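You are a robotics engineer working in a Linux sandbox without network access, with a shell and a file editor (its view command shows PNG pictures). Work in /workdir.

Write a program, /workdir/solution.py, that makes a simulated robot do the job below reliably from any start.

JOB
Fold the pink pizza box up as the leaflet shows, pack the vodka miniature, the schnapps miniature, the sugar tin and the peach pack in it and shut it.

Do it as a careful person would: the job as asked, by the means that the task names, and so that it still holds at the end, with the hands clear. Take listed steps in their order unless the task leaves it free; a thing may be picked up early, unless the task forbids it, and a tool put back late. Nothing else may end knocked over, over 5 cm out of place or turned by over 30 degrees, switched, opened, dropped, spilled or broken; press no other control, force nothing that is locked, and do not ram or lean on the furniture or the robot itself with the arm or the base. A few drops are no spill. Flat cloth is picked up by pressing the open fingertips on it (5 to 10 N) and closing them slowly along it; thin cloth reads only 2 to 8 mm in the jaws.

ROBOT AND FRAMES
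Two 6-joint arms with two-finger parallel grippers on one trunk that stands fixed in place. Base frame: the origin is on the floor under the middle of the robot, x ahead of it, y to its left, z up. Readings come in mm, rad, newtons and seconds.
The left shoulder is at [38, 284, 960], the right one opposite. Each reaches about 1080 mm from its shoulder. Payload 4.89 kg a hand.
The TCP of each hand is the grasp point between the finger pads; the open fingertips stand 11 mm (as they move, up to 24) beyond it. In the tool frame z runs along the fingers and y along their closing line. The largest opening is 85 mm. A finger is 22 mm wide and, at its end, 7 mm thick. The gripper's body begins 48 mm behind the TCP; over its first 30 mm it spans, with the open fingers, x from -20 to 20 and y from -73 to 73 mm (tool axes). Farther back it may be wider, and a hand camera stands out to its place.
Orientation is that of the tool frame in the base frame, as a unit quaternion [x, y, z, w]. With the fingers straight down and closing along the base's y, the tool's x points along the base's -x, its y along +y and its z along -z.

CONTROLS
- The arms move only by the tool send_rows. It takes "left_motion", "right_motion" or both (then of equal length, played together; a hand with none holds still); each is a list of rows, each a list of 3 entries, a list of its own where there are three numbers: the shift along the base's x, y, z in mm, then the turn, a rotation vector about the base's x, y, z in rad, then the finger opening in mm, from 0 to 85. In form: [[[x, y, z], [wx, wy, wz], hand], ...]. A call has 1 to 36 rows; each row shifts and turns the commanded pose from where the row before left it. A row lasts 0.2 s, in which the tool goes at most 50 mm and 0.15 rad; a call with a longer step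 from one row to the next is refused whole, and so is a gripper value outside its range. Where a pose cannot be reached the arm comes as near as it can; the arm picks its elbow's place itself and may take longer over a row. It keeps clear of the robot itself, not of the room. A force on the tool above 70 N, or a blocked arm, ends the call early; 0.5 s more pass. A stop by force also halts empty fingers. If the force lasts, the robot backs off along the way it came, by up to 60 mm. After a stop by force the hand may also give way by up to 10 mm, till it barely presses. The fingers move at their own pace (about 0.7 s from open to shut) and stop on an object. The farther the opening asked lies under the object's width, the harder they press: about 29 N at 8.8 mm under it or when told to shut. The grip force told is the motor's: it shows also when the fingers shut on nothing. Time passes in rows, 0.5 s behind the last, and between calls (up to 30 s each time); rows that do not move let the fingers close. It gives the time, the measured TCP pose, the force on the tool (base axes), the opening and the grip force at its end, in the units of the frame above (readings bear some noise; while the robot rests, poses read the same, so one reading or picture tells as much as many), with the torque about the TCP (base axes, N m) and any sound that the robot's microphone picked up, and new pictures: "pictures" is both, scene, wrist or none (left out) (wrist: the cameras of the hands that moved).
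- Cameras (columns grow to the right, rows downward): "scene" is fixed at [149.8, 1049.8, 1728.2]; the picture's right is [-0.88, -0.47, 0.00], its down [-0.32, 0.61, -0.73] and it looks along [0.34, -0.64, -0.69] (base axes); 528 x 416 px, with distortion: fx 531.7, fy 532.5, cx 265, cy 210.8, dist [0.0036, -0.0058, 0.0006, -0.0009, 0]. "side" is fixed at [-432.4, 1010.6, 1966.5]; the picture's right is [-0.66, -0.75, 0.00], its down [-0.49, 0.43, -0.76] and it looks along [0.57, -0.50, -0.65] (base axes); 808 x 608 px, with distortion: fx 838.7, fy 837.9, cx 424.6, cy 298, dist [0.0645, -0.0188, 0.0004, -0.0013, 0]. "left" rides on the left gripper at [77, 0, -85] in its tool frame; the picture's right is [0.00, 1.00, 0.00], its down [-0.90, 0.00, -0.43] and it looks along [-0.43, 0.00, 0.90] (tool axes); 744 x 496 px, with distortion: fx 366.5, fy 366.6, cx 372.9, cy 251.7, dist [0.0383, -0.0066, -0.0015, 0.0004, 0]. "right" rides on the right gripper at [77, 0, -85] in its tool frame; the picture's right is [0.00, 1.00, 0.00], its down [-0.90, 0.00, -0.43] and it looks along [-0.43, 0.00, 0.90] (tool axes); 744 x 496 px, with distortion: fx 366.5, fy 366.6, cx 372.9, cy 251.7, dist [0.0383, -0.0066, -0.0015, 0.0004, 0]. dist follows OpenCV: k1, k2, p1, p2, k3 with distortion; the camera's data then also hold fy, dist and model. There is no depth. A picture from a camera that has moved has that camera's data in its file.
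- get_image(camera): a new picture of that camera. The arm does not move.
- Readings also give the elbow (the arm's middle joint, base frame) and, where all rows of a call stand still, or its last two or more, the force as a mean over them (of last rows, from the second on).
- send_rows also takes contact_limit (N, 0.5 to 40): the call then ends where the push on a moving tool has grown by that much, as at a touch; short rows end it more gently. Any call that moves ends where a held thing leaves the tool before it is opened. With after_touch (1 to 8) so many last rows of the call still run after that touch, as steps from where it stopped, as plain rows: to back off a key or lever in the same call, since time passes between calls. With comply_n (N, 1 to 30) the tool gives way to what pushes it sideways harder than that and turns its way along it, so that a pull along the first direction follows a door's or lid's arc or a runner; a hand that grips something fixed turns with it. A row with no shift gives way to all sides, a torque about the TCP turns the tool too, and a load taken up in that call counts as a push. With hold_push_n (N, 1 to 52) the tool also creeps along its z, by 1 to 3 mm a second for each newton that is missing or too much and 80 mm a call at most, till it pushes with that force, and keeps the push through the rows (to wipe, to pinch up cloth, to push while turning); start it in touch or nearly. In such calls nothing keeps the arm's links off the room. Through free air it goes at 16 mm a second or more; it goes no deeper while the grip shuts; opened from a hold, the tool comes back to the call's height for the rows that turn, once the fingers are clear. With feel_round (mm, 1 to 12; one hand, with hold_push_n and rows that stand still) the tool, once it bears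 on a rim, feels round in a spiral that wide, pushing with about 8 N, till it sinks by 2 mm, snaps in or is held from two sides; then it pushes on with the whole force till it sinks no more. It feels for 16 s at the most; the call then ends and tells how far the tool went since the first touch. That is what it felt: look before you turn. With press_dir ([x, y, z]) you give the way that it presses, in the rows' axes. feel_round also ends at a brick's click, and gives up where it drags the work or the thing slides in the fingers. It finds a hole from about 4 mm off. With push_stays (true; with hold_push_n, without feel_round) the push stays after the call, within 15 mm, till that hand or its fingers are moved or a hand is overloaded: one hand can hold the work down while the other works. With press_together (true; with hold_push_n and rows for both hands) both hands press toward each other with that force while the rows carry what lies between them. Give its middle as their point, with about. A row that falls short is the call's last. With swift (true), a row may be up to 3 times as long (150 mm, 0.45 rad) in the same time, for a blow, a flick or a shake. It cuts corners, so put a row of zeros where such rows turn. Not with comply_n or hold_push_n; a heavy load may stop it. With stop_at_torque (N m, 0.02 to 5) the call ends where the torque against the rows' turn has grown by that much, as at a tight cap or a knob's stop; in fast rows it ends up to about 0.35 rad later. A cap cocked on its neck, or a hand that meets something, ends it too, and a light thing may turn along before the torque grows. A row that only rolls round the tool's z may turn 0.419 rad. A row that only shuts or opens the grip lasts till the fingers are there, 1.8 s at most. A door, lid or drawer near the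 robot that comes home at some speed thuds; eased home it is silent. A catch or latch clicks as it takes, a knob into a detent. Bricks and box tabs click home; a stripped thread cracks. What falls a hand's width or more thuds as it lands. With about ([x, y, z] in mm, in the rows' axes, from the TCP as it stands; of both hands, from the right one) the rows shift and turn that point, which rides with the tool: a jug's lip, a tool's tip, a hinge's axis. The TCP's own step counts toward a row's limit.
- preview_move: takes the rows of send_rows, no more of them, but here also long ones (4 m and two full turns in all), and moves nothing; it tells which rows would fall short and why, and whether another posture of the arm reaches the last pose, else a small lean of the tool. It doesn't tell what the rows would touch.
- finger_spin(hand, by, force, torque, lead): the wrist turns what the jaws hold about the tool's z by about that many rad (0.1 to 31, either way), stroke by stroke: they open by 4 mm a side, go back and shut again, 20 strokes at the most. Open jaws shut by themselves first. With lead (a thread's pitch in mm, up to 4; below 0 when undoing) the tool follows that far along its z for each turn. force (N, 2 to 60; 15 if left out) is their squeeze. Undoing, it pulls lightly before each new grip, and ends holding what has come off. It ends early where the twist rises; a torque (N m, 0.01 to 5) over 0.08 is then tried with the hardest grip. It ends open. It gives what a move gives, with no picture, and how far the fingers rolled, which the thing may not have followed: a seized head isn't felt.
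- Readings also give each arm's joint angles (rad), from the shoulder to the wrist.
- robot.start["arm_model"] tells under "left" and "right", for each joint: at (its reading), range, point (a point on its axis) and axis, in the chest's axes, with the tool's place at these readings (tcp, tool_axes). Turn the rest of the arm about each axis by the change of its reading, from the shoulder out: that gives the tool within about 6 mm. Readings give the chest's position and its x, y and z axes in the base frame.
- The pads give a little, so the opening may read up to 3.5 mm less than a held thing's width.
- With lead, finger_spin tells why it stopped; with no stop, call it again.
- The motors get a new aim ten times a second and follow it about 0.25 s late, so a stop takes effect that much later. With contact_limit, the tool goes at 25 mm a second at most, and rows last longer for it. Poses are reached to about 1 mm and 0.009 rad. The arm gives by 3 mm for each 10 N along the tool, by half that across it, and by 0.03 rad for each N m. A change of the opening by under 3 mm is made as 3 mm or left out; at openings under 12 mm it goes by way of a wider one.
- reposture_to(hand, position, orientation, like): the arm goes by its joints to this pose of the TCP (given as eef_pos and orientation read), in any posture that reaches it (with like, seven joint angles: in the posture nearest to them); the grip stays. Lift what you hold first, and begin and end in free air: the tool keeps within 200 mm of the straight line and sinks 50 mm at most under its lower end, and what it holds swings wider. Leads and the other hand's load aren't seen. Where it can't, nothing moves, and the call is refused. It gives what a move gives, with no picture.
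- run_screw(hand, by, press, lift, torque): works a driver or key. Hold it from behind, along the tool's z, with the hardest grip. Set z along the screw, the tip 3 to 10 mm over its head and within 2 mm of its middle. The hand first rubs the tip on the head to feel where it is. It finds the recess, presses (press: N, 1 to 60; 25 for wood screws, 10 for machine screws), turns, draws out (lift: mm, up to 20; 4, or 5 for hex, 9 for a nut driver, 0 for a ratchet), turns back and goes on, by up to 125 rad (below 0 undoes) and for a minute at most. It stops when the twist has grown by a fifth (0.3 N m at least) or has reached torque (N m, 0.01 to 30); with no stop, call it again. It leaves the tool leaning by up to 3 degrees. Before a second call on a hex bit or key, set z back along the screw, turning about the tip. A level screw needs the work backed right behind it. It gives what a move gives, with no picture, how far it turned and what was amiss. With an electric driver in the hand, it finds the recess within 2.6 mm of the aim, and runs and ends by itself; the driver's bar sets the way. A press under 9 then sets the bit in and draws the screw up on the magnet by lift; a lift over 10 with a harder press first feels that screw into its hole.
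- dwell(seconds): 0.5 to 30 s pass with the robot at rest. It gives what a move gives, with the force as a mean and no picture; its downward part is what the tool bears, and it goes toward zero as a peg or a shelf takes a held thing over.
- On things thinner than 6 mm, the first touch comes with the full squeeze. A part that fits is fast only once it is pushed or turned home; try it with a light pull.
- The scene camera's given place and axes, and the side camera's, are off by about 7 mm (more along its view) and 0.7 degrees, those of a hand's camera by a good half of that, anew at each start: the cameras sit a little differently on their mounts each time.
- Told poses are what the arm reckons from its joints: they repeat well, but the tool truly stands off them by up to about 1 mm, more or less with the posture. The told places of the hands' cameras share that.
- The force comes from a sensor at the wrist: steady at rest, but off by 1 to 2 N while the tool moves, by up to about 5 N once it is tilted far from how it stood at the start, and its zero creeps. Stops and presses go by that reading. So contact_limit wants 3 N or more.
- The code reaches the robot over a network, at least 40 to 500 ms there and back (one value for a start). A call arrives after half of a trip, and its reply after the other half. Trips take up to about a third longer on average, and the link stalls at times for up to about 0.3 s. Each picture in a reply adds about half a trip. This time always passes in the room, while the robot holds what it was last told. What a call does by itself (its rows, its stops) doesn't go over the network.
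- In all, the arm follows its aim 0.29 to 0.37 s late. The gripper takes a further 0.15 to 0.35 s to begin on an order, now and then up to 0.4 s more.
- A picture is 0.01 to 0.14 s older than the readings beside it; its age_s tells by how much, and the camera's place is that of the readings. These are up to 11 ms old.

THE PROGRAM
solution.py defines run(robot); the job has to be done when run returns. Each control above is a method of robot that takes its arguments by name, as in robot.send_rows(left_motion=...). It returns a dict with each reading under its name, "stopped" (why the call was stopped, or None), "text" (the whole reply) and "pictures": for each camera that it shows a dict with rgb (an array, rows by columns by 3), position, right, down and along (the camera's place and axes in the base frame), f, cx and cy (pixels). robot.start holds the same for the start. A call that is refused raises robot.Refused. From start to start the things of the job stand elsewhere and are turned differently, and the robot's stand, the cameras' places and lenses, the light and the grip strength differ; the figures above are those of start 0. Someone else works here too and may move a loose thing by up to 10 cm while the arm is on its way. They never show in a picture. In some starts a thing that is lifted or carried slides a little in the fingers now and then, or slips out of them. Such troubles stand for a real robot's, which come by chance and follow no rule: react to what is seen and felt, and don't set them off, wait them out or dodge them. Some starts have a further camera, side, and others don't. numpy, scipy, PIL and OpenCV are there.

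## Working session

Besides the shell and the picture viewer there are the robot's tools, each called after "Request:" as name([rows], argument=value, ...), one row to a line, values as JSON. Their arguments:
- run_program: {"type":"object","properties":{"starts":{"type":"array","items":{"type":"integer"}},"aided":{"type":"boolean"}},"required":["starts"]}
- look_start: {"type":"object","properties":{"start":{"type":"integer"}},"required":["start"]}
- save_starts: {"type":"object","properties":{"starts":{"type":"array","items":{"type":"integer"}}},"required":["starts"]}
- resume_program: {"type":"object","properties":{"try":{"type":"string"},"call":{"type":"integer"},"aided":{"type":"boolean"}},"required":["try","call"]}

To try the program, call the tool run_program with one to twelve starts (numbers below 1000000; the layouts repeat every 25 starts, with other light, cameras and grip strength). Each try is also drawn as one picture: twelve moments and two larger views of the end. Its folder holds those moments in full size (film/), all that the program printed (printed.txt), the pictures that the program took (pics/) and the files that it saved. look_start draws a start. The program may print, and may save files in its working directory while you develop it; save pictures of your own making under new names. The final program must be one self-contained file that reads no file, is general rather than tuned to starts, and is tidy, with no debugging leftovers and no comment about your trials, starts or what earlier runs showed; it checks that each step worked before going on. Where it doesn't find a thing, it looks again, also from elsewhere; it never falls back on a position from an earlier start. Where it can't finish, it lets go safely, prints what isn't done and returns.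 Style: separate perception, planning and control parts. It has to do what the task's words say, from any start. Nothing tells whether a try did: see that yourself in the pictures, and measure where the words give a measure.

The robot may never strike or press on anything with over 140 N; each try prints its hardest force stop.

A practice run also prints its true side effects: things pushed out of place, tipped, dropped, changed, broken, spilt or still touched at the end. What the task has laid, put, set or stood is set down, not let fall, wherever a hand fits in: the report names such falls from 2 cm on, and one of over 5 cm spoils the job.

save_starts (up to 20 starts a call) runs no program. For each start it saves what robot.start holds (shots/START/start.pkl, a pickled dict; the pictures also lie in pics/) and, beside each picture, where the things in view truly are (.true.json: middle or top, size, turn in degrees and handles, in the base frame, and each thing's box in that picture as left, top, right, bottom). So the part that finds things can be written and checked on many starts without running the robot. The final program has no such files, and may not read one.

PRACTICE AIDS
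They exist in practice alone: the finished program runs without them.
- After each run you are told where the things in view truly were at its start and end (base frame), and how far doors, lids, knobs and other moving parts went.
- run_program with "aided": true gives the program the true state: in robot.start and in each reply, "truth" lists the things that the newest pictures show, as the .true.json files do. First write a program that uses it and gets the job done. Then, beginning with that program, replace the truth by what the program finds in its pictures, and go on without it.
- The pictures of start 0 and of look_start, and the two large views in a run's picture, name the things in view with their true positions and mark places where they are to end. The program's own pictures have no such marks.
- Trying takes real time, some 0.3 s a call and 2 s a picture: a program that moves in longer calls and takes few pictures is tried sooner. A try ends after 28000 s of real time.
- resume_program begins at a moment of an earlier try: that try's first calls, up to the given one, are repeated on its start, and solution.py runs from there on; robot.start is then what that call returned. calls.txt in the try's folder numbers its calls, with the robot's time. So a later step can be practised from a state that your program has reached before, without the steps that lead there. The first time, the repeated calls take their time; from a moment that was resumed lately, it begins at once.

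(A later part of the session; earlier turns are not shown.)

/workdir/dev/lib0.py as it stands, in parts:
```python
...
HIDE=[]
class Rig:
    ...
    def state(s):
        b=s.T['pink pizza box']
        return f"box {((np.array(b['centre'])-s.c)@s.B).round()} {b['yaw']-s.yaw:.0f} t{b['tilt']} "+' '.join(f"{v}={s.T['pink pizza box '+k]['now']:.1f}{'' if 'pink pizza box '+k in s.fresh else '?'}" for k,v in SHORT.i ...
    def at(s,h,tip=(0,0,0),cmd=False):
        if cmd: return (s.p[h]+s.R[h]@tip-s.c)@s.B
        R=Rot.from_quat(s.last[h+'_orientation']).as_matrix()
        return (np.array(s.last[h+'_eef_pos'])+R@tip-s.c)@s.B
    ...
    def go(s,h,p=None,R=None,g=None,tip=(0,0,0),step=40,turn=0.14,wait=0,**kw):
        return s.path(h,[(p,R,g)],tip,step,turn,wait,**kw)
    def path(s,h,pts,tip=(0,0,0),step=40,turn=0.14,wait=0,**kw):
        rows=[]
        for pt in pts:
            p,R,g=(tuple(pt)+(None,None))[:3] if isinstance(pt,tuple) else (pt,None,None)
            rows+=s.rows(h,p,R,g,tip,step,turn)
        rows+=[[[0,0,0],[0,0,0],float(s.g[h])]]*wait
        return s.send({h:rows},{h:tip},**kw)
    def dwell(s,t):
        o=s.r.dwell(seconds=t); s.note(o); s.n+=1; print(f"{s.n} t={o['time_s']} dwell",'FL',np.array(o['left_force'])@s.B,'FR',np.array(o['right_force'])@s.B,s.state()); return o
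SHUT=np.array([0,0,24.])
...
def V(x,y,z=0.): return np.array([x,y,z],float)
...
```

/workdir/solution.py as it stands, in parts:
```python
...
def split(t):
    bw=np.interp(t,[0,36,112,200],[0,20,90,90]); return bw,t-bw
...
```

View /workdir/dev/m2.png

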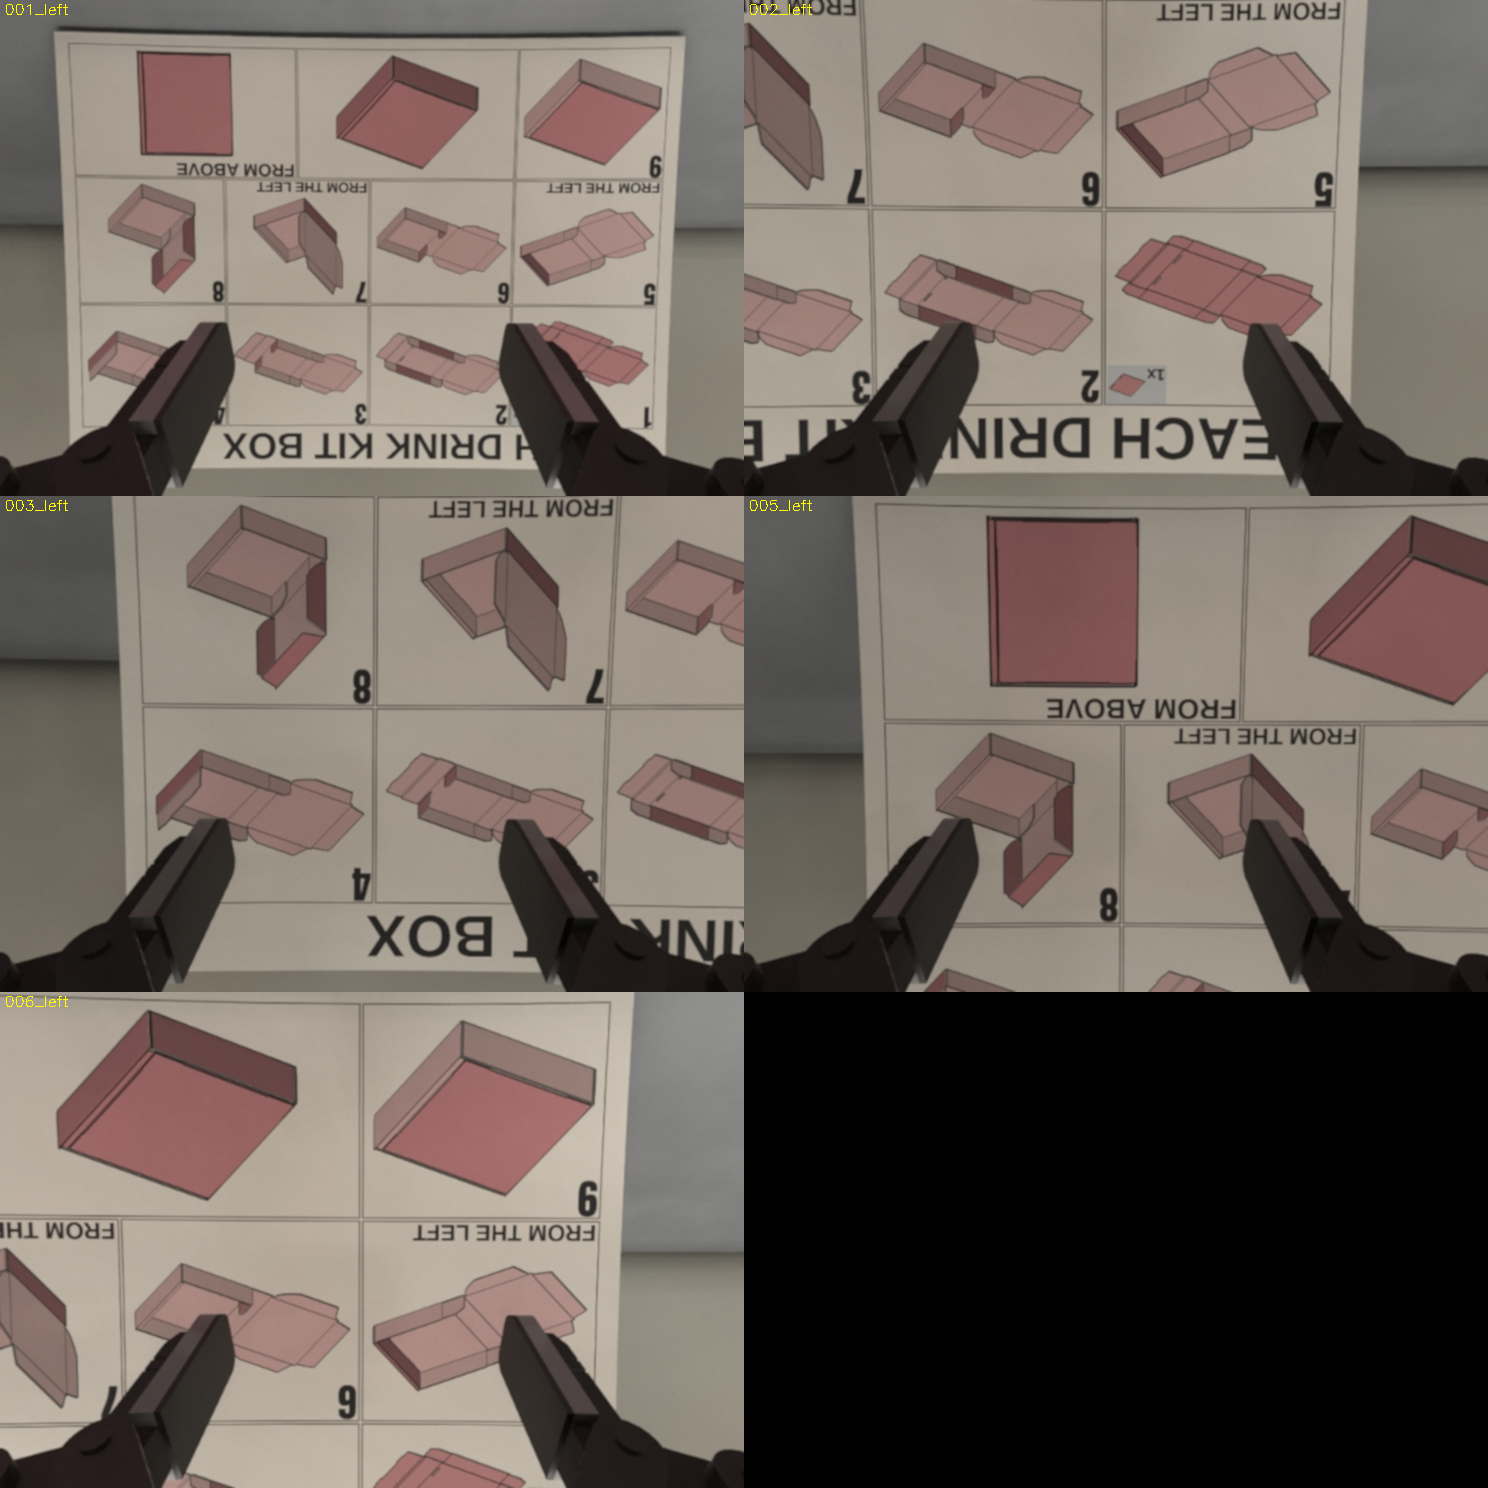

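View /workdir/runs/026_start0/film.png

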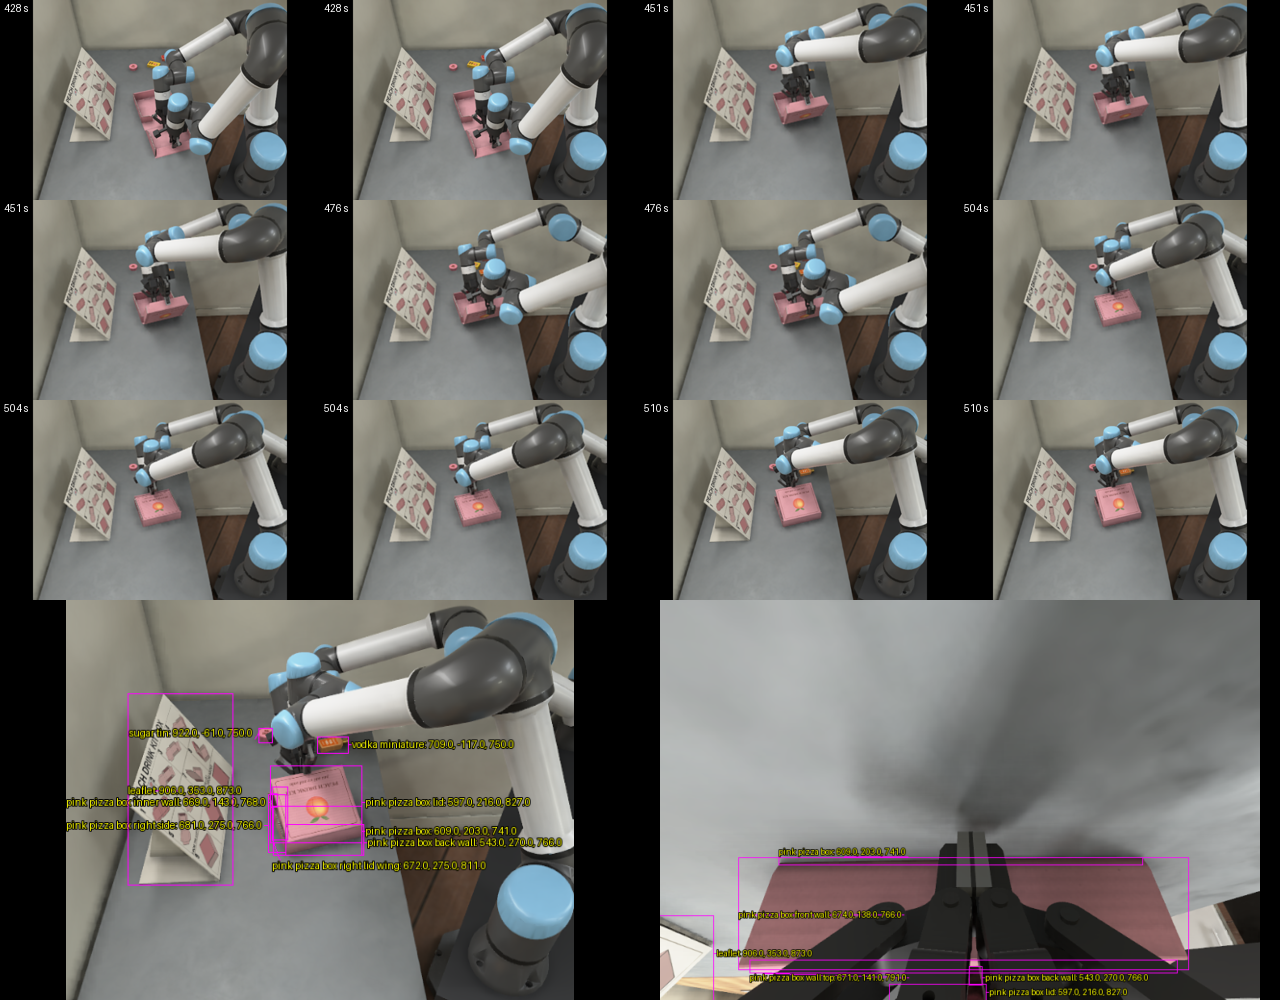

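```bash
cd /workdir/dev && cat lib0.py > ../solution.py; cat >> ../solution.py <<'E'
def run(robot):
    HIDE.extend('FW WT IW LFE RFE'.split())
    g=Rig(robot); h='left'
    print(g.at(h,SHUT),g.state())
    g.path(h,[V(0,-79,55),V(0,-62,55),V(0,-62,52)],tip=SHUT,step=6,tag='move')
    for z in (50,48,46,44,42,40):
        o=g.go(h,V(0,-62,z),tip=SHUT,wait=2,tag='press')
        if o['left_force'][2]>22: break
    g.dwell(2)
    g.path(h,[V(0,-62,55),V(0,-60,130)],tip=SHUT,step=15,tag='ease')
    g.dwell(3)
    g.path(h,[V(0,-62,55),V(0,-62,z)],tip=SHUT,step=10,tag='again')
    g.dwell(30);g.dwell(30)
    g.path(h,[V(0,-62,55),V(0,-60,130)],tip=SHUT,step=15,tag='ease')
    g.dwell(3);g.dwell(10)
E
```

```text
(no output)
```

Request:
resume_program(try="runs/026_start0", call=213, aided=true)

```text
start 0: the program ran to its end; ended at 602 s after 16 calls; force stops 0; side effects: kit box lid is still touched; picture: runs/027_start0/film.png
truly, at the start (base frame, mm): pink pizza box middle [626.0, 184.0, 741.0], turned 46.0 degrees; vodka miniature middle [709.0, -117.0, 750.0], turned 136.0 degrees; pink pizza box inside top [625.0, 185.0, 743.0], turned 46.0 degrees; schnapps miniature middle [769.0, -263.0, 750.0], turned 128.0 degrees; sugar tin middle [922.0, -61.0, 750.0], turned -158.0 degrees; peach pack middle [816.0, -144.0, 750.0], turned 95.0 degrees; pink pizza box front wall middle [709.0, 102.0, 741.0], turned to -0.0 degrees (shut 90.0, open 0.0); pink pizza box right side middle [715.0, 274.0, 741.0], turned to 0.0 degrees (shut 90.0, open 0.0); pink pizza box wall top middle [729.0, 83.0, 741.0], turned to -0.0 degrees (shut 90.0, open 0.0); pink pizza box right front ear middle [798.0, 191.0, 741.0], turned to -0.0 degrees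 (shut 90.0, open 0.0); pink pizza box inner wall middle [749.0, 64.0, 741.0], turned to 0.0 degrees (shut 90.0, open 0.0); pink pizza box back wall middle [543.0, 265.0, 741.0], turned to -0.0 degrees (shut 90.0, open 0.0); pink pizza box left side middle [538.0, 94.0, 741.0], turned to 0.0 degrees (shut 90.0, open 0.0); pink pizza box right back ear middle [632.0, 355.0, 741.0], turned to 0.0 degrees (shut 90.0, open 0.0); pink pizza box left front ear middle [622.0, 12.0, 741.0], turned to -0.0 degrees (shut 90.0, open 0.0); leaflet middle [906.0, 353.0, 873.0], turned -60.0 degrees
truly, at the end (base frame, mm): pink pizza box middle [608.0, 205.0, 741.0], turned 45.0 degrees; vodka miniature middle [709.0, -117.0, 750.0], turned 136.0 degrees; pink pizza box inside top [606.0, 207.0, 743.0], turned 45.0 degrees; sugar tin middle [922.0, -61.0, 750.0], turned -158.0 degrees; pink pizza box lid flap middle [654.0, 159.0, 848.0], turned to 96.5 degrees (shut 90.0, open 0.0); pink pizza box front wall middle [672.0, 140.0, 766.0], turned to 89.5 degrees (shut 90.0, open 0.0); pink pizza box wall top middle [670.0, 143.0, 791.0], turned to 80.6 degrees (shut 90.0, open 0.0); pink pizza box inner wall middle [667.0, 145.0, 768.0], turned to 98.5 degrees (shut 90.0, open 0.0); pink pizza box right front ear middle [721.0, 194.0, 766.0], turned to 89.6 degrees (shut 90.0, open 0.0); pink pizza box lid middle [594.0, 219.0, 829.0], turned to 69.3 degrees (shut 90.0, open 0.0); pink pizza box left lid wing middle [534.0, 143.0, 813.0], turned to 91.8 degrees (shut 90.0, open 0.0); pink pizza box right lid wing middle [670.0, 278.0, 813.0], turned to 96.0 degrees (shut 90.0, open 0.0); pink pizza box left side middle [536.0, 134.0, 766.0], turned to 90.1 degrees (shut 90.0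, open 0.0); pink pizza box right side middle [680.0, 277.0, 766.0], turned to 89.6 degrees (shut 90.0, open 0.0); pink pizza box back wall middle [541.0, 272.0, 766.0], turned to 84.3 degrees (shut 90.0, open 0.0); pink pizza box right back ear middle [598.0, 321.0, 766.0], turned to 89.2 degrees (shut 90.0, open 0.0)
truly, parts that move: pink pizza box front wall turns from 90 (shut) to 0 (open) degrees: -0 at the start, -0 to 89.5 on the way, 89.5 at the end; pink pizza box right side turns from 90 (shut) to 0 (open) degrees: 0 at the start, 0 to 89.6 on the way, 89.6 at the end; pink pizza box wall top turns from 90 (shut) to 0 (open) degrees: -0 at the start, -0 to 80.6 on the way, 80.6 at the end; pink pizza box right front ear turns from 90 (shut) to 0 (open) degrees: -0 at the start, -0 to 89.6 on the way, 89.6 at the end; pink pizza box inner wall turns from 90 (shut) to 0 (open) degrees: 0 at the start, 0 to 98.5 on the way, 98.5 at the end; pink pizza box back wall turns from 90 (shut) to 0 (open) degrees: -0 at the start, -0 to 90.5 on the way, 84.3 at the end; pink pizza box left side turns from 90 (shut) to 0 (open) degrees: 0 at the start, 0 to 90.1 on the way, 90.1 at the end; pink pizza box right back ear turns from 90 (shut) to 0 (open) degrees: 0 at the start, 0 to 89.2 on the way, 89.2 at the end
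93.7 RW=96.1 FL=96.4
2 t=506.9 press L [ -0.7 -61.4  48.6] e[-0.7  0.6 -1.4] g0.0/23.7 FL [-0.6 -0.8  0.8] FR [-0.4  1.6 -1.1] box [-0. -0.  1.] 0 t0 LS=90.1 RS=89.3 BW=89.3 LID=92.0 LW=93.7 RW=96.1 FL=96.4
3 t=508.2 press L [ -0.7 -61.6  46.3] e[-0.7  0.4 -1.7] g0.0/23.4 FL [-0.1 -0.5  1.2] FR [-0.3  1.6 -1.3] box [-0. -0.  1.] 0 t0 LS=90.1 RS=89.5 BW=89.3 LID=92.9 LW=93.7 RW=96.1 FL=96.4
4 t=509.5 press L [ -0.7 -61.6  46. ] e[-0.7  0.4  0. ] g0.0/19.2 FL [-0.7 -0.   4.6] FR [-0.2  1.3 -1.4] box [-0. -0.  1.] 0 t0 LS=90.1 RS=89.5 BW=89.4 LID=92.9 LW=93.7 RW=96.1 FL=96.4
5 t=510.8 press L [ -0.8 -62.   45.9] e[-0.8 -0.   1.9] g0.0/19.2 FL [-1.3 -0.3  7. ] FR [-0.4  1.3 -1.4] box [-0. -0.  1.] 0 t0 LS=90.1 RS=89.5 BW=89.8 LID=92.5 LW=93.7 RW=96.1 FL=96.9
6 t=512.1 press L [ -0.9 -62.3  45.3] e[-0.9 -0.3  3.3] g0.0/19.2 FL [-2.6 -1.1 11.3] FR [-0.4  1.8 -1.5] box [-0. -0.  1.] 0 t0 LS=90.1 RS=89.5 BW=90.5 LID=91.8 LW=93.7 RW=96.1 FL=97.8
7 t=513.4 press L [ -0.9 -62.3  45.2] e[-0.9 -0.3  5.2] g0.0/19.0 FL [-3.   0.2 16.1] FR [-0.4  1.6 -1.4] box [-0. -0.  1.] 0 t0 LS=90.1 RS=89.5 BW=90.5 LID=91.8 LW=93.7 RW=96.1 FL=98.0
8 t=515.9 dwell FL [-3.   0.2 15.7] FR [-0.6  1.4 -1.5] box [-0. -0.  1.] 0 t0 LS=90.1 RS=89.5 BW=90.5 LID=91.8 LW=93.7 RW=96.1 FL=98.4
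9 t=518.0 ease L [ -0.5 -59.7 128.5] e[-0.5  0.3 -1.5] g0.0/23.1 FL [-0.4 -0.  -0.1] FR [-0.2  1.3 -1.4] box [-0. -0.  2.] 0 t0 LS=90.1 RS=89.5 BW=84.3 LID=69.3 LW=93.7 RW=96.1 FL=96.5
10 t=521.6 dwell FL [-0.8  0.2 -0.1] FR [-0.4  1.6 -1.4] box [-0. -0.  2.] 0 t0 LS=90.1 RS=89.5 BW=84.3 LID=69.3 LW=93.7 RW=96.1 FL=96.5
11 t=524.3 again L [ -0.8 -64.   45.2] e[-0.8 -2.   5.2] g0.0/18.9 FL [-3.3 -0.9 16.4] FR [-0.6  1.5 -1.5] box [0. 2. 1.] 0 t0 LS=90.1 RS=89.6 BW=90.1 LID=92.3 LW=93.7 RW=96.0 FL=98.9
12 t=554.8 dwell FL [-2.6 -0.9 15.3] FR [-0.7  1.6 -1.2] box [0. 2. 1.] 0 t0 LS=90.1 RS=89.6 BW=90.2 LID=92.4 LW=92.9 RW=96.0 FL=103.1
13 t=585.4 dwell FL [-2.1 -0.9 15.2] FR [-0.6  2.  -0.9] box [0. 2. 1.] 0 t0 LS=90.1 RS=89.6 BW=90.2 LID=92.4 LW=91.8 RW=96.0 FL=103.1
14 t=587.5 ease L [ -0.3 -60.1 128.2] e[-0.3 -0.1 -1.8] g0.0/23.7 FL [-0.3 -0.4  0.6] FR [-0.6  1.8 -1.4] box [0. 2. 1.] 0 t0 LS=90.1 RS=89.6 BW=84.3 LID=69.2 LW=91.8 RW=96.0 FL=96.5
15 t=591.1 dwell FL [-0.4 -0.4  0.9] FR [-0.6  2.  -1.4] box [0. 2. 1.] 0 t0 LS=90.1 RS=89.6 BW=84.3 LID=69.3 LW=91.8 RW=96.0 FL=96.5
16 t=601.6 dwell FL [-0.4 -0.6  0.9] FR [-0.5  1.8 -1.4] box [0. 2. 1.] 0 t0 LS=90.1 RS=89.6 BW=84.3 LID=69.3 LW=91.8 RW=96.0 FL=96.5
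```

```bash
cd /workdir && for r in 018 019 020 021 022 023 024 025; do echo "=== $r"; sed -n '/^def run/,$p' runs/${r}_start0/solution.py; done; cat runs/023_start0/printed.txt | cut -c1-220; sed -n '108,130p' runs/023_start0/calls.txt
```

```text
=== 018
def run(robot):
    g=Rig(robot)
    square(g,'left',1,ori(90,5,45))
    up(g,'right'); g.go('right',[-120,-130,130],ori(180,10,180),tip=SHUT,free=True)
    hold(g,'left',(0,45),ori(90,25,90),f=35)
    ear(g,'right',-1,-1,ori(180,10,180),145,8)
    square(g,'right',-1,ori(180,5,180))
    hand='right'; az=270; cam=180; L=54; w=85
    g.frame()
    u=dirv(az); R=ori(cam,3,az); tip=pad(R,u,w); h=V(0,-141)
    g.go(hand,h+u*(L+5)+Z*90,R,w,tip=tip,free=True)
    g.go(hand,h+u*(L+5)+Z*4,tip=tip,free=True)
    g.go(hand,h+u*(L+5)-Z*3,tip=tip,step=2,contact_limit=3)
    z=g.at(hand,tip)[2]; h=h+Z*(z-0.8)
    g.go(hand,arcpt(h,u,0,L-8),tip=tip,step=2,contact_limit=5)
    h=h+u*((g.at(hand,tip)-h)@u-L)
    g.path(hand,[arcpt(h,u,0,L)]*4+[arcpt(h,u,a,L) for a in np.linspace(0,42,10)[1:]],tip=tip,hold_push_n=15,press_dir=list(map(float,-g.B@u)),tag='first')
    g.path(hand,[arcpt(h,u,30,L+4),arcpt(h,u,15,L+9),arcpt(h,u,8,L+10)],tip=tip,step=8,tag='down',free=True)
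    R=ori(cam,38,az)
    g.go(hand,h+u*(L+6)+Z*6,R,tip=tip,free=True,tag='ramp',pictures='wrist')
    g.go(hand,h+u*(L-12)+Z*6,R,tip=tip,step=5,tag='under')
    h=V(0,-91.5,0)
    for a0,a1,t0,t1 in ((6,20,38,38),(24,40,38,30),(44,60,28,15)):
        g.path('right',[tcp(ori(180,t,270),u,85,arcpt(h,u,a,83)) for a,t in zip(np.linspace(a0,a1,5),np.linspace(t0,t1,5))],step=12,wait=1,tag='raise')
    g.path('right',[tcp(ori(180,t,270),u,w,arcpt(h,u,a,86)) for a,t,w in zip(np.linspace(62,80,8),np.linspace(15,5,8),np.linspace(80,20,8))],step=12,wait=3,tag='raise',pictures='wrist')
    R=ori(180,5,270)
    g.path('right',[tcp(R,u,20,arcpt(h,u,90,88))],step=8,wait=2,tag='raise')
    h2=V(0,-90,49.2)
    for a0,a1 in((95,120),(125,150),(155,175)):
        g.path('right',[tcp(R,u,20,arcpt(h2,u,a,38,off=4.5-3*(a-90)/90)) for a in np.linspace(a0,a1,4)],step=8,wait=2,tag='roll',pictures='wrist' if a1==175 else None)
=== 019
def run(robot):
    g=Rig(robot)
    hand='right'; az=270; cam=180; L=54; w=85
    g.frame()
    u=dirv(az); R=ori(cam,3,az); tip=pad(R,u,w); h=g.at(hand,tip)-u*L-Z*0.8
    g.path(hand,[arcpt(h,u,0,L)]*4+[(arcpt(h,u,a,L),ori(cam,3+0.6*a,az)) for a in np.linspace(0,42,10)[1:]],tip=tip,hold_push_n=15,press_dir=list(map(float,-g.B@u)),tag='first')
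    p=g.at(hand,tip)
    for d in range(5,31,5):
        g.go(hand,p-u*d,tip=tip,step=2.5,tag='in')
    h=V(0,-91.5,0)
    for a0,a1,t0,t1 in ((36,48,28,25),(50,62,25,15)):
        g.path('right',[tcp(ori(180,t,270),u,85,arcpt(h,u,a,np.interp(a,[36,62],[73,82]))) for a,t in zip(np.linspace(a0,a1,4),np.linspace(t0,t1,4))],step=12,wait=1,tag='raise')
    g.path('right',[tcp(ori(180,t,270),u,w,arcpt(h,u,a,86)) for a,t,w in zip(np.linspace(62,80,8),np.linspace(15,5,8),np.linspace(80,20,8))],step=12,wait=3,tag='raise')
    R=ori(180,5,270)
    g.path('right',[tcp(R,u,20,arcpt(h,u,90,88))],step=8,wait=2,tag='raise')
    h2=V(0,-90,49.2)
    for a0,a1 in((95,120),(125,150),(155,175)):
        g.path('right',[tcp(R,u,20,arcpt(h2,u,a,38,off=4.5-3*(a-90)/90)) for a in np.linspace(a0,a1,4)],step=8,wait=2,tag='roll',pictures='wrist' if a1==175 else None)
=== 020
def run(robot):
    g=Rig(robot)
    hand='right'; g.p[hand]=g.p[hand]+g.B@V(0,0.6,-1.8)
    R=ori(180,5,270)
    g.path(hand,[tcp(R,Y,20,V(0,-48,55))],step=6,tag='slide')
    R=ori(180)
    g.path(hand,[tcp(R,Y,w,V(0,-48,54)) for w in np.linspace(20,50,8)],step=6,wait=2,tag='open')
    def P(a,r=37):
        a=np.radians(a); y=-85+r*np.cos(a)+1.5*np.sin(a); z=50.7-r*np.sin(a)+1.5*np.cos(a)
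        return tcp(R,Y,y+94,V(0,y,z))
    for a0,a1 in((10,25),(30,45),(50,60),(65,70),(75,80)):
        g.path(hand,[P(a,np.interp(a,[10,80],[37,30])) for a in np.linspace(a0,a1,3)],step=6,wait=2,tag=f'roll{a1}')
    g.go(hand,g=9,wait=3,tag='pinch')
    g.go(hand,g=0,wait=3,tag='pinch')
    g.go(hand,g=30,wait=3,tag='open')
    up(g,hand,130); g.pic('right')
=== 021
def run(robot):
    g=Rig(robot)
    hand='right'
    R=ori(180)
    g.path(hand,[tcp(R,Y,48,V(0,-152,110)),tcp(R,Y,48,V(0,-152,74))],wait=2,free=True,tag='behind')
    for pts in ([(-130,76),(-92,78)],[(-72,73),(-56,65)],[(-48,52)]):
        g.path(hand,[tcp(R,Y,48,V(0,y,z)) for y,z in pts],step=6,tag='push')
    def P(a,r=37):
        a=np.radians(a); y=-85+r*np.cos(a)+1.5*np.sin(a); z=49-r*np.sin(a)+1.5*np.cos(a)
        return tcp(R,Y,y+93,V(0,y,z))
    for a0,a1 in((10,25),(30,45),(50,60),(65,70),(75,80)):
        g.path(hand,[P(a,np.interp(a,[10,80],[37,33])) for a in np.linspace(a0,a1,3)],step=6,wait=2,tag=f'roll{a1}')
    g.go(hand,g=9,wait=1,tag='pinch')
    g.go(hand,g=0,wait=1,tag='pinch')
    g.go(hand,g=30,wait=1,tag='open')
    up(g,hand,130); g.pic('right')
=== 022
def run(robot):
    g=Rig(robot)
    hand='right'; g.p[hand]=g.p[hand]+g.B@V(0,0,-3.6)
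    R=ori(180)
    g.path(hand,[tcp(R,Y,31,V(0,-62,18)),tcp(R,Y,31,V(0,-62,15))],step=2,wait=1,tag='low')
    g.path(hand,[tcp(R,Y,27,V(0,-66,12))],step=2,wait=1,tag='low')
    g.path(hand,[tcp(R,Y,23,V(0,-70,12))],step=2,wait=1,tag='low')
    g.path(hand,[tcp(R,Y,19,V(0,-74,13))],step=2,wait=1,tag='low')
    g.path(hand,[tcp(R,Y,15,V(0,-77,14))],step=2,wait=1,tag='low')
    g.go(hand,V(0,-84,38),g=0,wait=1,tag='pinch')
    g.go(hand,V(0,-86,39),g=0,wait=1,tag='pinch')
    g.go(hand,V(0,-88,39),g=0,wait=1,tag='pinch')
    g.go(hand,V(0,-88,34),g=0,wait=1,tag='down')
    g.go(hand,g=30,wait=1,tag='open')
    up(g,hand,130); g.pic('right')
=== 023
def run(robot):
    g=Rig(robot)
    up(g,'left'); g.go('left',[110,100,130],ori(45,5,45),tip=SHUT,free=True)
    hold(g,'right',(0,-45),ori(270,22,270),f=30)
    ear(g,'left',1,1,ori(45,5,45),145,6)
    ear(g,'left',-1,1,ori(135,5,135),145,6)
    g.go('left',[120,240,130],ori(90),tip=SHUT,free=True)
    up(g,'right')
    hold(g,'right',(-55,230),ori(180,28,180),f=40)
    h,u,tip=lift(g,'left',(97,230),0,41,90,first=26)
    over2(g,'left',h,0,90,41,165,8)
    up(g,'right'); g.go('right',[-150,200,130],ori(270,5,180),tip=SHUT,free=True)
    hold(g,'left',(50,230),ori(0,25,0),f=40)
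    h,u,tip=lift(g,'right',(-97,230),180,41,270,first=26)
    over2(g,'right',h,180,270,41,165,8)
    up(g,'left'); g.go('left',[0,370,130],ori(0,5,90),tip=SHUT,free=True)
    hold(g,'right',(0,175),ori(270,22,270),f=40)
    h,u,tip=lift(g,'left',(0,313.6),90,40.4,0,first=26)
    over2(g,'left',h,90,0,40.4,165,8)
=== 024
def run(robot):
    HIDE.extend('LS RS FW WT IW LFE RFE'.split())
    g=Rig(robot)
    h,u,tip=lift(g,'right',(-97,230),180,41,270,first=26)
    over2(g,'right',h,180,270,41,165,8)
    up(g,'left'); g.go('left',[0,370,130],ori(0,5,90),tip=SHUT,free=True)
    hold(g,'right',(0,175),ori(270,22,270),f=40)
    h,u,tip=lift(g,'left',(0,313.6),90,40.4,0,first=26)
    over2(g,'left',h,90,0,40.4,165,8)
=== 025
def run(robot):
    HIDE.extend('LS RS FW WT IW LFE RFE'.split())
    g=Rig(robot)
    up(g,'right',120)
    hold(g,'right',(0,-20),ori(270,30,270),f=25)
    h='left'; tip=(0,0,23.9)
    g.path(h,[(V(0,311,100),ori(0,6,270),30),V(0,311,18)],tip=tip,free=True)
    g.go(h,g=0,tip=tip,wait=1,tag='grip')
    def G(t): return (lidpt(*split(t),170.5+0.1*t,16.5),ori(0,6+0.6*t,270))
    g.path(h,[G(t) for t in np.linspace(5,35,7)],tip=tip,tag='lift')
    g.path(h,[G(t) for t in np.linspace(40,62,5)],tip=tip,tag='lift')
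    g.dwell(4)
    g.path(h,[G(t) for t in np.linspace(55,25,5)],tip=tip,tag='back')
    g.go(h,g=50,tip=tip,wait=1,tag='open')
    g.path(h,[G(25)[0]+V(0,-15,50),(V(0,345,170),ori(0,20,90),85)],tip=tip,free=True,tag='free')
    u=Y
    g.path(h,[tcp(ori(0,40,90),u,85,V(0,400,60)),tcp(ori(0,40,90),u,85,V(0,340,12)),tcp(ori(0,40,90),u,85,V(0,290,12))],free=True,tag='under')
    def P(t): return tcp(ori(0,np.interp(t,[40,100,150],[40,10,0]),90),u,np.interp(t,[110,160],[85,0]),lidpt(*split(t),150,-1.5))
    for a,b in((10,40),(45,75),(80,105),(110,120)):
        g.path(h,[P(t) for t in np.arange(a,b+1,5)],tag=f'lid{b}')
    g.path('right',[V(0,-45,70),V(0,-170,120)],tip=SHUT,free=True,tag='away')
    for a,b in((125,140),(145,155),(160,165),(170,170),(175,175),(180,180),(181,181)):
        g.path(h,[P(t) for t in np.arange(a,b+1,5)],step=8,tag=f'lid{b}')
    g.dwell(10)
    g.path(h,[P(176)],step=8,tag='ease')
    g.path(h,[P(150)],tag='ease')
    g.dwell(3)
    g.pic('right');g.pic('left')
1 t=257.1 up L [-2.7 45.5 95.6] e[-0.3  0.1 -0.1] g0.0/23.1 FL [ 0.2 -1.5  0.1] FR [-0.5  0.1 -0.4] box [-1.  1.  2.] 0 t0 LS=90.5 RS=90.0 LBE=-29.5 RBE=-26.7 FW=89.5 WT=80.5 IW=98.6
5 t=266.7 hold R [  0.2 -44.8   7.1] e[0. 0. 0.] g0.0/19.4 FL [-0.1 -0.8  0.4] FR [-10.3   4.1  29.7] box [0. 0. 1.] 0 t0 LS=90.5 RS=90.0 LBE=-29.5 RBE=-26.7 FW=89.5 WT=80.5 IW=98.6
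6 t=268.2 hold R [  0.2 -44.9   7.1] e[0. 0. 0.] g0.0/18.8 FL [ 0.2 -0.8  0.2] FR [-1.3  2.5 29.7] box [0. 0. 1.] 0 t0 LS=90.5 RS=90.0 LBE=-29.5 RBE=-26.7 FW=89.5 WT=80.5 IW=98.6
9 t=274.5 ear L [ 62.5 108.9  28.6] e[-0.2 -0.5 -0.4] g0.0/23.5 FL [0.3 0.6 0.6] FR [-1.3  2.6 29.9] box [0. 0. 1.] 0 t0 LS=90.5 RS=90.0 LBE=-29.5 RBE=80.2 FW=89.5 WT=80.5 IW=98.6
10 t=276.4 ear L [64.2 63.7 28.5] e[-0.5 -0.  -0.5] g0.0/23.0 FL [-0.8  0.7  0.7] FR [-1.1  2.5 29.8] box [0. 0. 1.] 0 t0 LS=90.5 RS=90.0 LBE=-29.5 RBE=141.8 FW=89.5 WT=80.5 IW=98.6
11 t=282.9 dwell FL [-0.9  0.8  0.6] FR [-1.4  2.5 29.9] box [0. 0. 1.] 0 t0 LS=90.5 RS=90.0 LBE=-29.5 RBE=141.8 FW=89.5 WT=80.5 IW=98.6
12 t=285.0 released L [ 74.1 121.8 105.8] e[ 0.3  0.3 -0.4] g0.0/23.5 FL [-0.1 -0.4  0.3] FR [-1.1  2.1 29.3] box [0. 0. 1.] 0 t0 LS=90.5 RS=90.0 LBE=-29.5 RBE=83.3 FW=89.5 WT=80.5 IW=98.6
15 t=292.1 ear L [-62.8 109.6  28.9] e[-0.1  0.2 -0.1] g0.0/23.4 FL [-0.8  0.6  0.3] FR [-1.2  2.5 29.7] box [0. 0. 1.] 0 t0 LS=90.5 RS=90.0 LBE=78.5 RBE=83.3 FW=89.5 WT=80.5 IW=98.6
16 t=294.0 ear L [-64.8  63.9  28.4] e[-0.1  0.1 -0.6] g0.0/23.3 FL [ 1.1  0.2 -0.2] FR [-1.1  2.5 29.8] box [0. 0. 1.] 0 t0 LS=90.5 RS=90.0 LBE=144.8 RBE=83.3 FW=89.5 WT=80.5 IW=98.6
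17 t=300.6 dwell FL [ 1.   0.3 -0.2] FR [-0.9  2.5 29.7] box [0. 0. 1.] 0 t0 LS=90.5 RS=90.0 LBE=144.7 RBE=83.3 FW=89.5 WT=80.5 IW=98.6
18 t=302.6 released L [-74.2 121.8 106. ] e[-0.5  0.3 -0.2] g0.0/23.6 FL [-0.  -0.1 -0.4] FR [-1.1  1.7 29.1] box [0. 0. 1.] 0 t0 LS=90.5 RS=90.0 LBE=85.0 RBE=83.3 FW=89.5 WT=80.5 IW=98.6
20 t=306.0 up R [ -2.6 -44.3  94. ] e[-0.2  0.   0. ] g0.0/23.5 FL [-0.5 -0.4  0.5] FR [-0.1  1.5 -1.4] box [0. 0. 2.] 0 t0 LS=90.5 RS=90.0 LBE=85.0 RBE=83.3 FW=89.5 WT=80.5 IW=98.6
23 t=312.7 hold R [-54.3 230.6   7.7] e[0. 0. 0.] g0.0/18.7 FL [-0.6 -0.9  0.8] FR [-10.3  -2.3  40.7] box [ 0. -0.  2.] -0 t0 LS=90.5 RS=90.0 LBE=85.0 RBE=83.3 FW=89.5? WT=80.5 IW=98.6
24 t=314.2 hold R [-54.4 230.7   7.8] e[0. 0. 0.] g0.0/18.9 FL [-0.5 -0.8  1. ] FR [ 0.3  1.3 39.2] box [ 0. -0.  2.] -0 t0 LS=90.5 RS=90.0 LBE=85.0 RBE=83.3 FW=89.5? WT=80.5 IW=98.6
27 t=318.3 ! L [142.5 230.2   1.2] e[0. 0. 0.] g85.2/0.0 FL [ 0.2 -1.3  1.1] FR [ 0.4  1.3 39. ] box [ 0. -0.  2.] -0 t0 LS=90.5 RS=90.0 LBE=85.0 RBE=83.3 FW=89.5? WT=80.5 IW=98.6
28 t=320.1 ! L [138.1 229.8   1.3] e[0. 0. 0.] g85.2/1.2 FL [ 2.8 -0.1  0.2] FR [ 0.1  1.3 39.1] box [ 0. -0.  2.] -0 t0 LS=90.5 RS=90.0 LBE=85.0 RBE=83.3 FW=89.5? WT=80.5 IW=98.6
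29 t=323.1 first L [131.7 229.7  20.6] e[0. 0. 0.] g85.5/1.1 FL [12.6  0.5  0.5] FR [-1.6  1.  39.3] box [-1.  0.  2.] -0 t0 LS=90.5 RS=90.0 LBE=85.0 RBE=83.3 FW=89.5? WT=80.5 IW=98.6 RW=29.1
30 t=324.6 down L [140.  230.5   0.6] e[-0.1  0.  -0.3] g85.5/1.2 FL [-0.8  0.8  4.9] FR [-0.8  1.  39.1] box [-1.  0.  2.] -0 t0 LS=90.5 RS=90.0 LBE=85.0 RBE=83.3 FW=89.5? WT=80.5 IW=98.6 RW=9.0
31 t=326.1 ! L [137.4 230.2   0.8] e[0. 0. 0.] g85.2/1.0 FL [-1.2  0.9  2.5] FR [-1.3  1.  39.6] box [-1.  0.  2.] -0 t0 LS=90.5 RS=90.0 LBE=85.0 RBE=83.3 FW=89.5? WT=80.5 IW=98.6 RW=9.0
32 t=329.0 second L [125.8 230.2  25.1] e[ 1.5  0.2 -3. ] g85.2/0.8 FL [ 4.5 -0.2 -2.3] FR [-1.3  1.1 39.6] box [-1.  0.  2.] -0 t0 LS=90.5 RS=90.0 LBE=85.0 RBE=83.3 FW=89.5? WT=80.5 IW=98.6 RW=46.1
33 t=331.7 raise L [ 91.7 229.9  55.9] e[ 1.1 -0.1 -1. ] g24.3/2.4 FL [ 4.  -0.6  1.5] FR [-1.1  1.3 39.5] box [-1.  0.  2.] -0 t0 LS=90.5 RS=90.0 LBE=85.0 RBE=83.3 FW=89.5? WT=80.5 IW=98.6 RW=84.4
34 t=334.4 over L [ 58.8 230.   36.5] e[0.9 0.  0.2] g23.7/0.6 FL [ 1.9 -2.1  5. ] FR [-0.8  1.1 39.2] box [-1.  0.  2.] -0 t0 LS=90.5 RS=90.0 LBE=85.0 RBE=83.3 FW=89.5? WT=80.5 IW=98.6 RW=162.5
35 t=338.4 dwell FL [ 1.8 -1.8  5. ] FR [-0.9  1.2 39.2] box [-1.  0.  2.] -0 t0 LS=90.5 RS=90.0 LBE=85.0 RBE=83.3 FW=89.5? WT=80.5 IW=98.6 RW=162.5
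36 t=342.5 dwell FL [ 1.8 -1.7  4.4] FR [-1.   1.3 39.3] box [-1.  0.  2.] -0 t0 LS=90.5 RS=90.0 LBE=84.9 RBE=83.3 FW=89.5? WT=80.5 IW=98.6 RW=162.7
37 t=345.0 released L [ 98.7 230.7 134.8] e[ 0.1  0.5 -0.6] g23.7/0.1 FL [-0.1 -1.  -0.5] FR [-0.8  0.8 39. ] box [-1.  0.  2.] -0 t0 LS=90.5 RS=90.0 LBE=84.9 RBE=83.3 FW=89.5? WT=80.5 IW=98.6 RW=96.8
38 t=346.3 up R [-57.6 229.8  87.7] e[-1.2  0.5 -0.3] g0.0/22.8 FL [-0.1 -0.8 -0.1] FR [-0.2  1.2 -0.4] box [-1. -0.  2.] -0 t0 LS=90.5 RS=90.0 LBE=84.9 RBE=83.3 FW=89.5? WT=80.5 IW=98.6 RW=96.8
42 t=356.2 hold L [ 50.2 229.8   7.1] e[0. 0. 0.] g0.0/19.1 FL [-7.8  2.5 41.9] FR [ 0.1 -0.1 -0.2] box [-0. -0.  2.] 0 t0 LS=90.5 RS=90.0 LBE=84.9 RBE=83.3 FW=89.5? WT=80.5 IW=98.6 RW=96.8
43 t=357.7 hold L [ 50.2 229.8   7. ] e[0. 0. 0.] g0.0/19.1 FL [-4.5 -1.5 40.4] FR [ 0.   0.  -0.2] box [-0. -0.  2.] 0 t0 LS=90.5 RS=90.0 LBE=84.9 RBE=83.3 FW=89.5? WT=80.5 IW=98.6 RW=96.8
46 t=362.1 ! R [-142.9  229.7    1.8] e[0. 0. 0.] g85.2/0.0 FL [-4.4 -1.4 40.6] FR [-0.4  0.   0.5] box [-0. -0.  2.] 0 t0 LS=90.5 RS=90.0 LBE=84.9 RBE=83.3 FW=89.5? WT=80.5 IW=98.6 RW=96.8
47 t=363.9 ! R [-136.6  230.2    3.1] e[0. 0. 0.] g85.5/1.1 FL [-4.2 -1.6 40.3] FR [-0.4 -0.4  2.7] box [-0. -0.  2.] 0 t0 LS=90.4 RS=90.0 LBE=84.9 RBE=83.3 FW=89.5? WT=80.5 IW=98.6 RW=96.8
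48 t=367.0 first R [-99.1 229.5  18.2] e[0. 0. 0.] g85.2/0.0 FL [-4.3 -1.3 40.5] FR [-0.6 -0.1 -0.3] box [-0. -0.  2.] 0 t0 LS=90.4 RS=90.0 LBE=84.9 RBE=83.3 FW=89.5? WT=80.5 IW=98.6 RW=96.8
49 t=370.2 down R [-142.1  229.7    1.6] e[ 1.  -0.2  0.1] g85.2/0.4 FL [-4.2 -1.1 40. ] FR [-0.9  0.2  1.8] box [-0. -0.  2.] 0 t0 LS=90.4 RS=90.0 LBE=84.9 RBE=83.3 FW=89.5? WT=80.5 IW=98.6 RW=96.8
50 t=371.8 ! R [-136.7  230.4    2.8] e[0. 0. 0.] g86.1/0.7 FL [-4.3 -1.2 39.9] FR [-0.8 -0.2  3.8] box [-0. -0.  2.] 0 t0 LS=90.4 RS=90.0 LBE=84.9 RBE=83.3 FW=89.5? WT=80.5 IW=98.6 RW=96.8
51 t=374.7 second R [-124.1  229.4   26.7] e[-0.4 -0.6 -2.1] g85.2/0.0 FL [-4.4 -1.4 40. ] FR [-0.8 -0.1 -0.2] box [-0. -0.  2.] 0 t0 LS=90.4 RS=90.0 LBE=84.9 RBE=83.3 FW=89.5? WT=80.5 IW=98.6 RW=96.8
Traceback (most recent call last):
  File "solution.py", line 183, in run
    h,u,tip=lift(g,'right',(-97,230),180,41,270,first=26)
            ~~~~^^^^^^^^^^^^^^^^^^^^^^^^^^^^^^^^^^^^^^^^^
  File "solution.py", line 125, in lift
    assert np.array(o[hand+'_force'])@g.B@u>2
           ^^^^^^^^^^^^^^^^^^^^^^^^^^^^^^^^^^
AssertionError
108 255.8 s send_rows
109 257.1 s send_rows
110 259.1 s send_rows
111 263.1 s send_rows
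112 264.4 s send_rows
113 266.7 s send_rows
114 268.2 s send_rows
115 269.4 s send_rows
116 270.7 s send_rows
117 274.5 s send_rows
118 276.4 s send_rows
119 282.9 s dwell
120 285.0 s send_rows
121 288.1 s send_rows
122 289.2 s send_rows
123 292.1 s send_rows
124 294.0 s send_rows
125 300.6 s dwell
126 302.6 s send_rows
127 304.6 s send_rows
128 306.0 s send_rows
129 309.1 s send_rows
130 310.4 s send_rows
```

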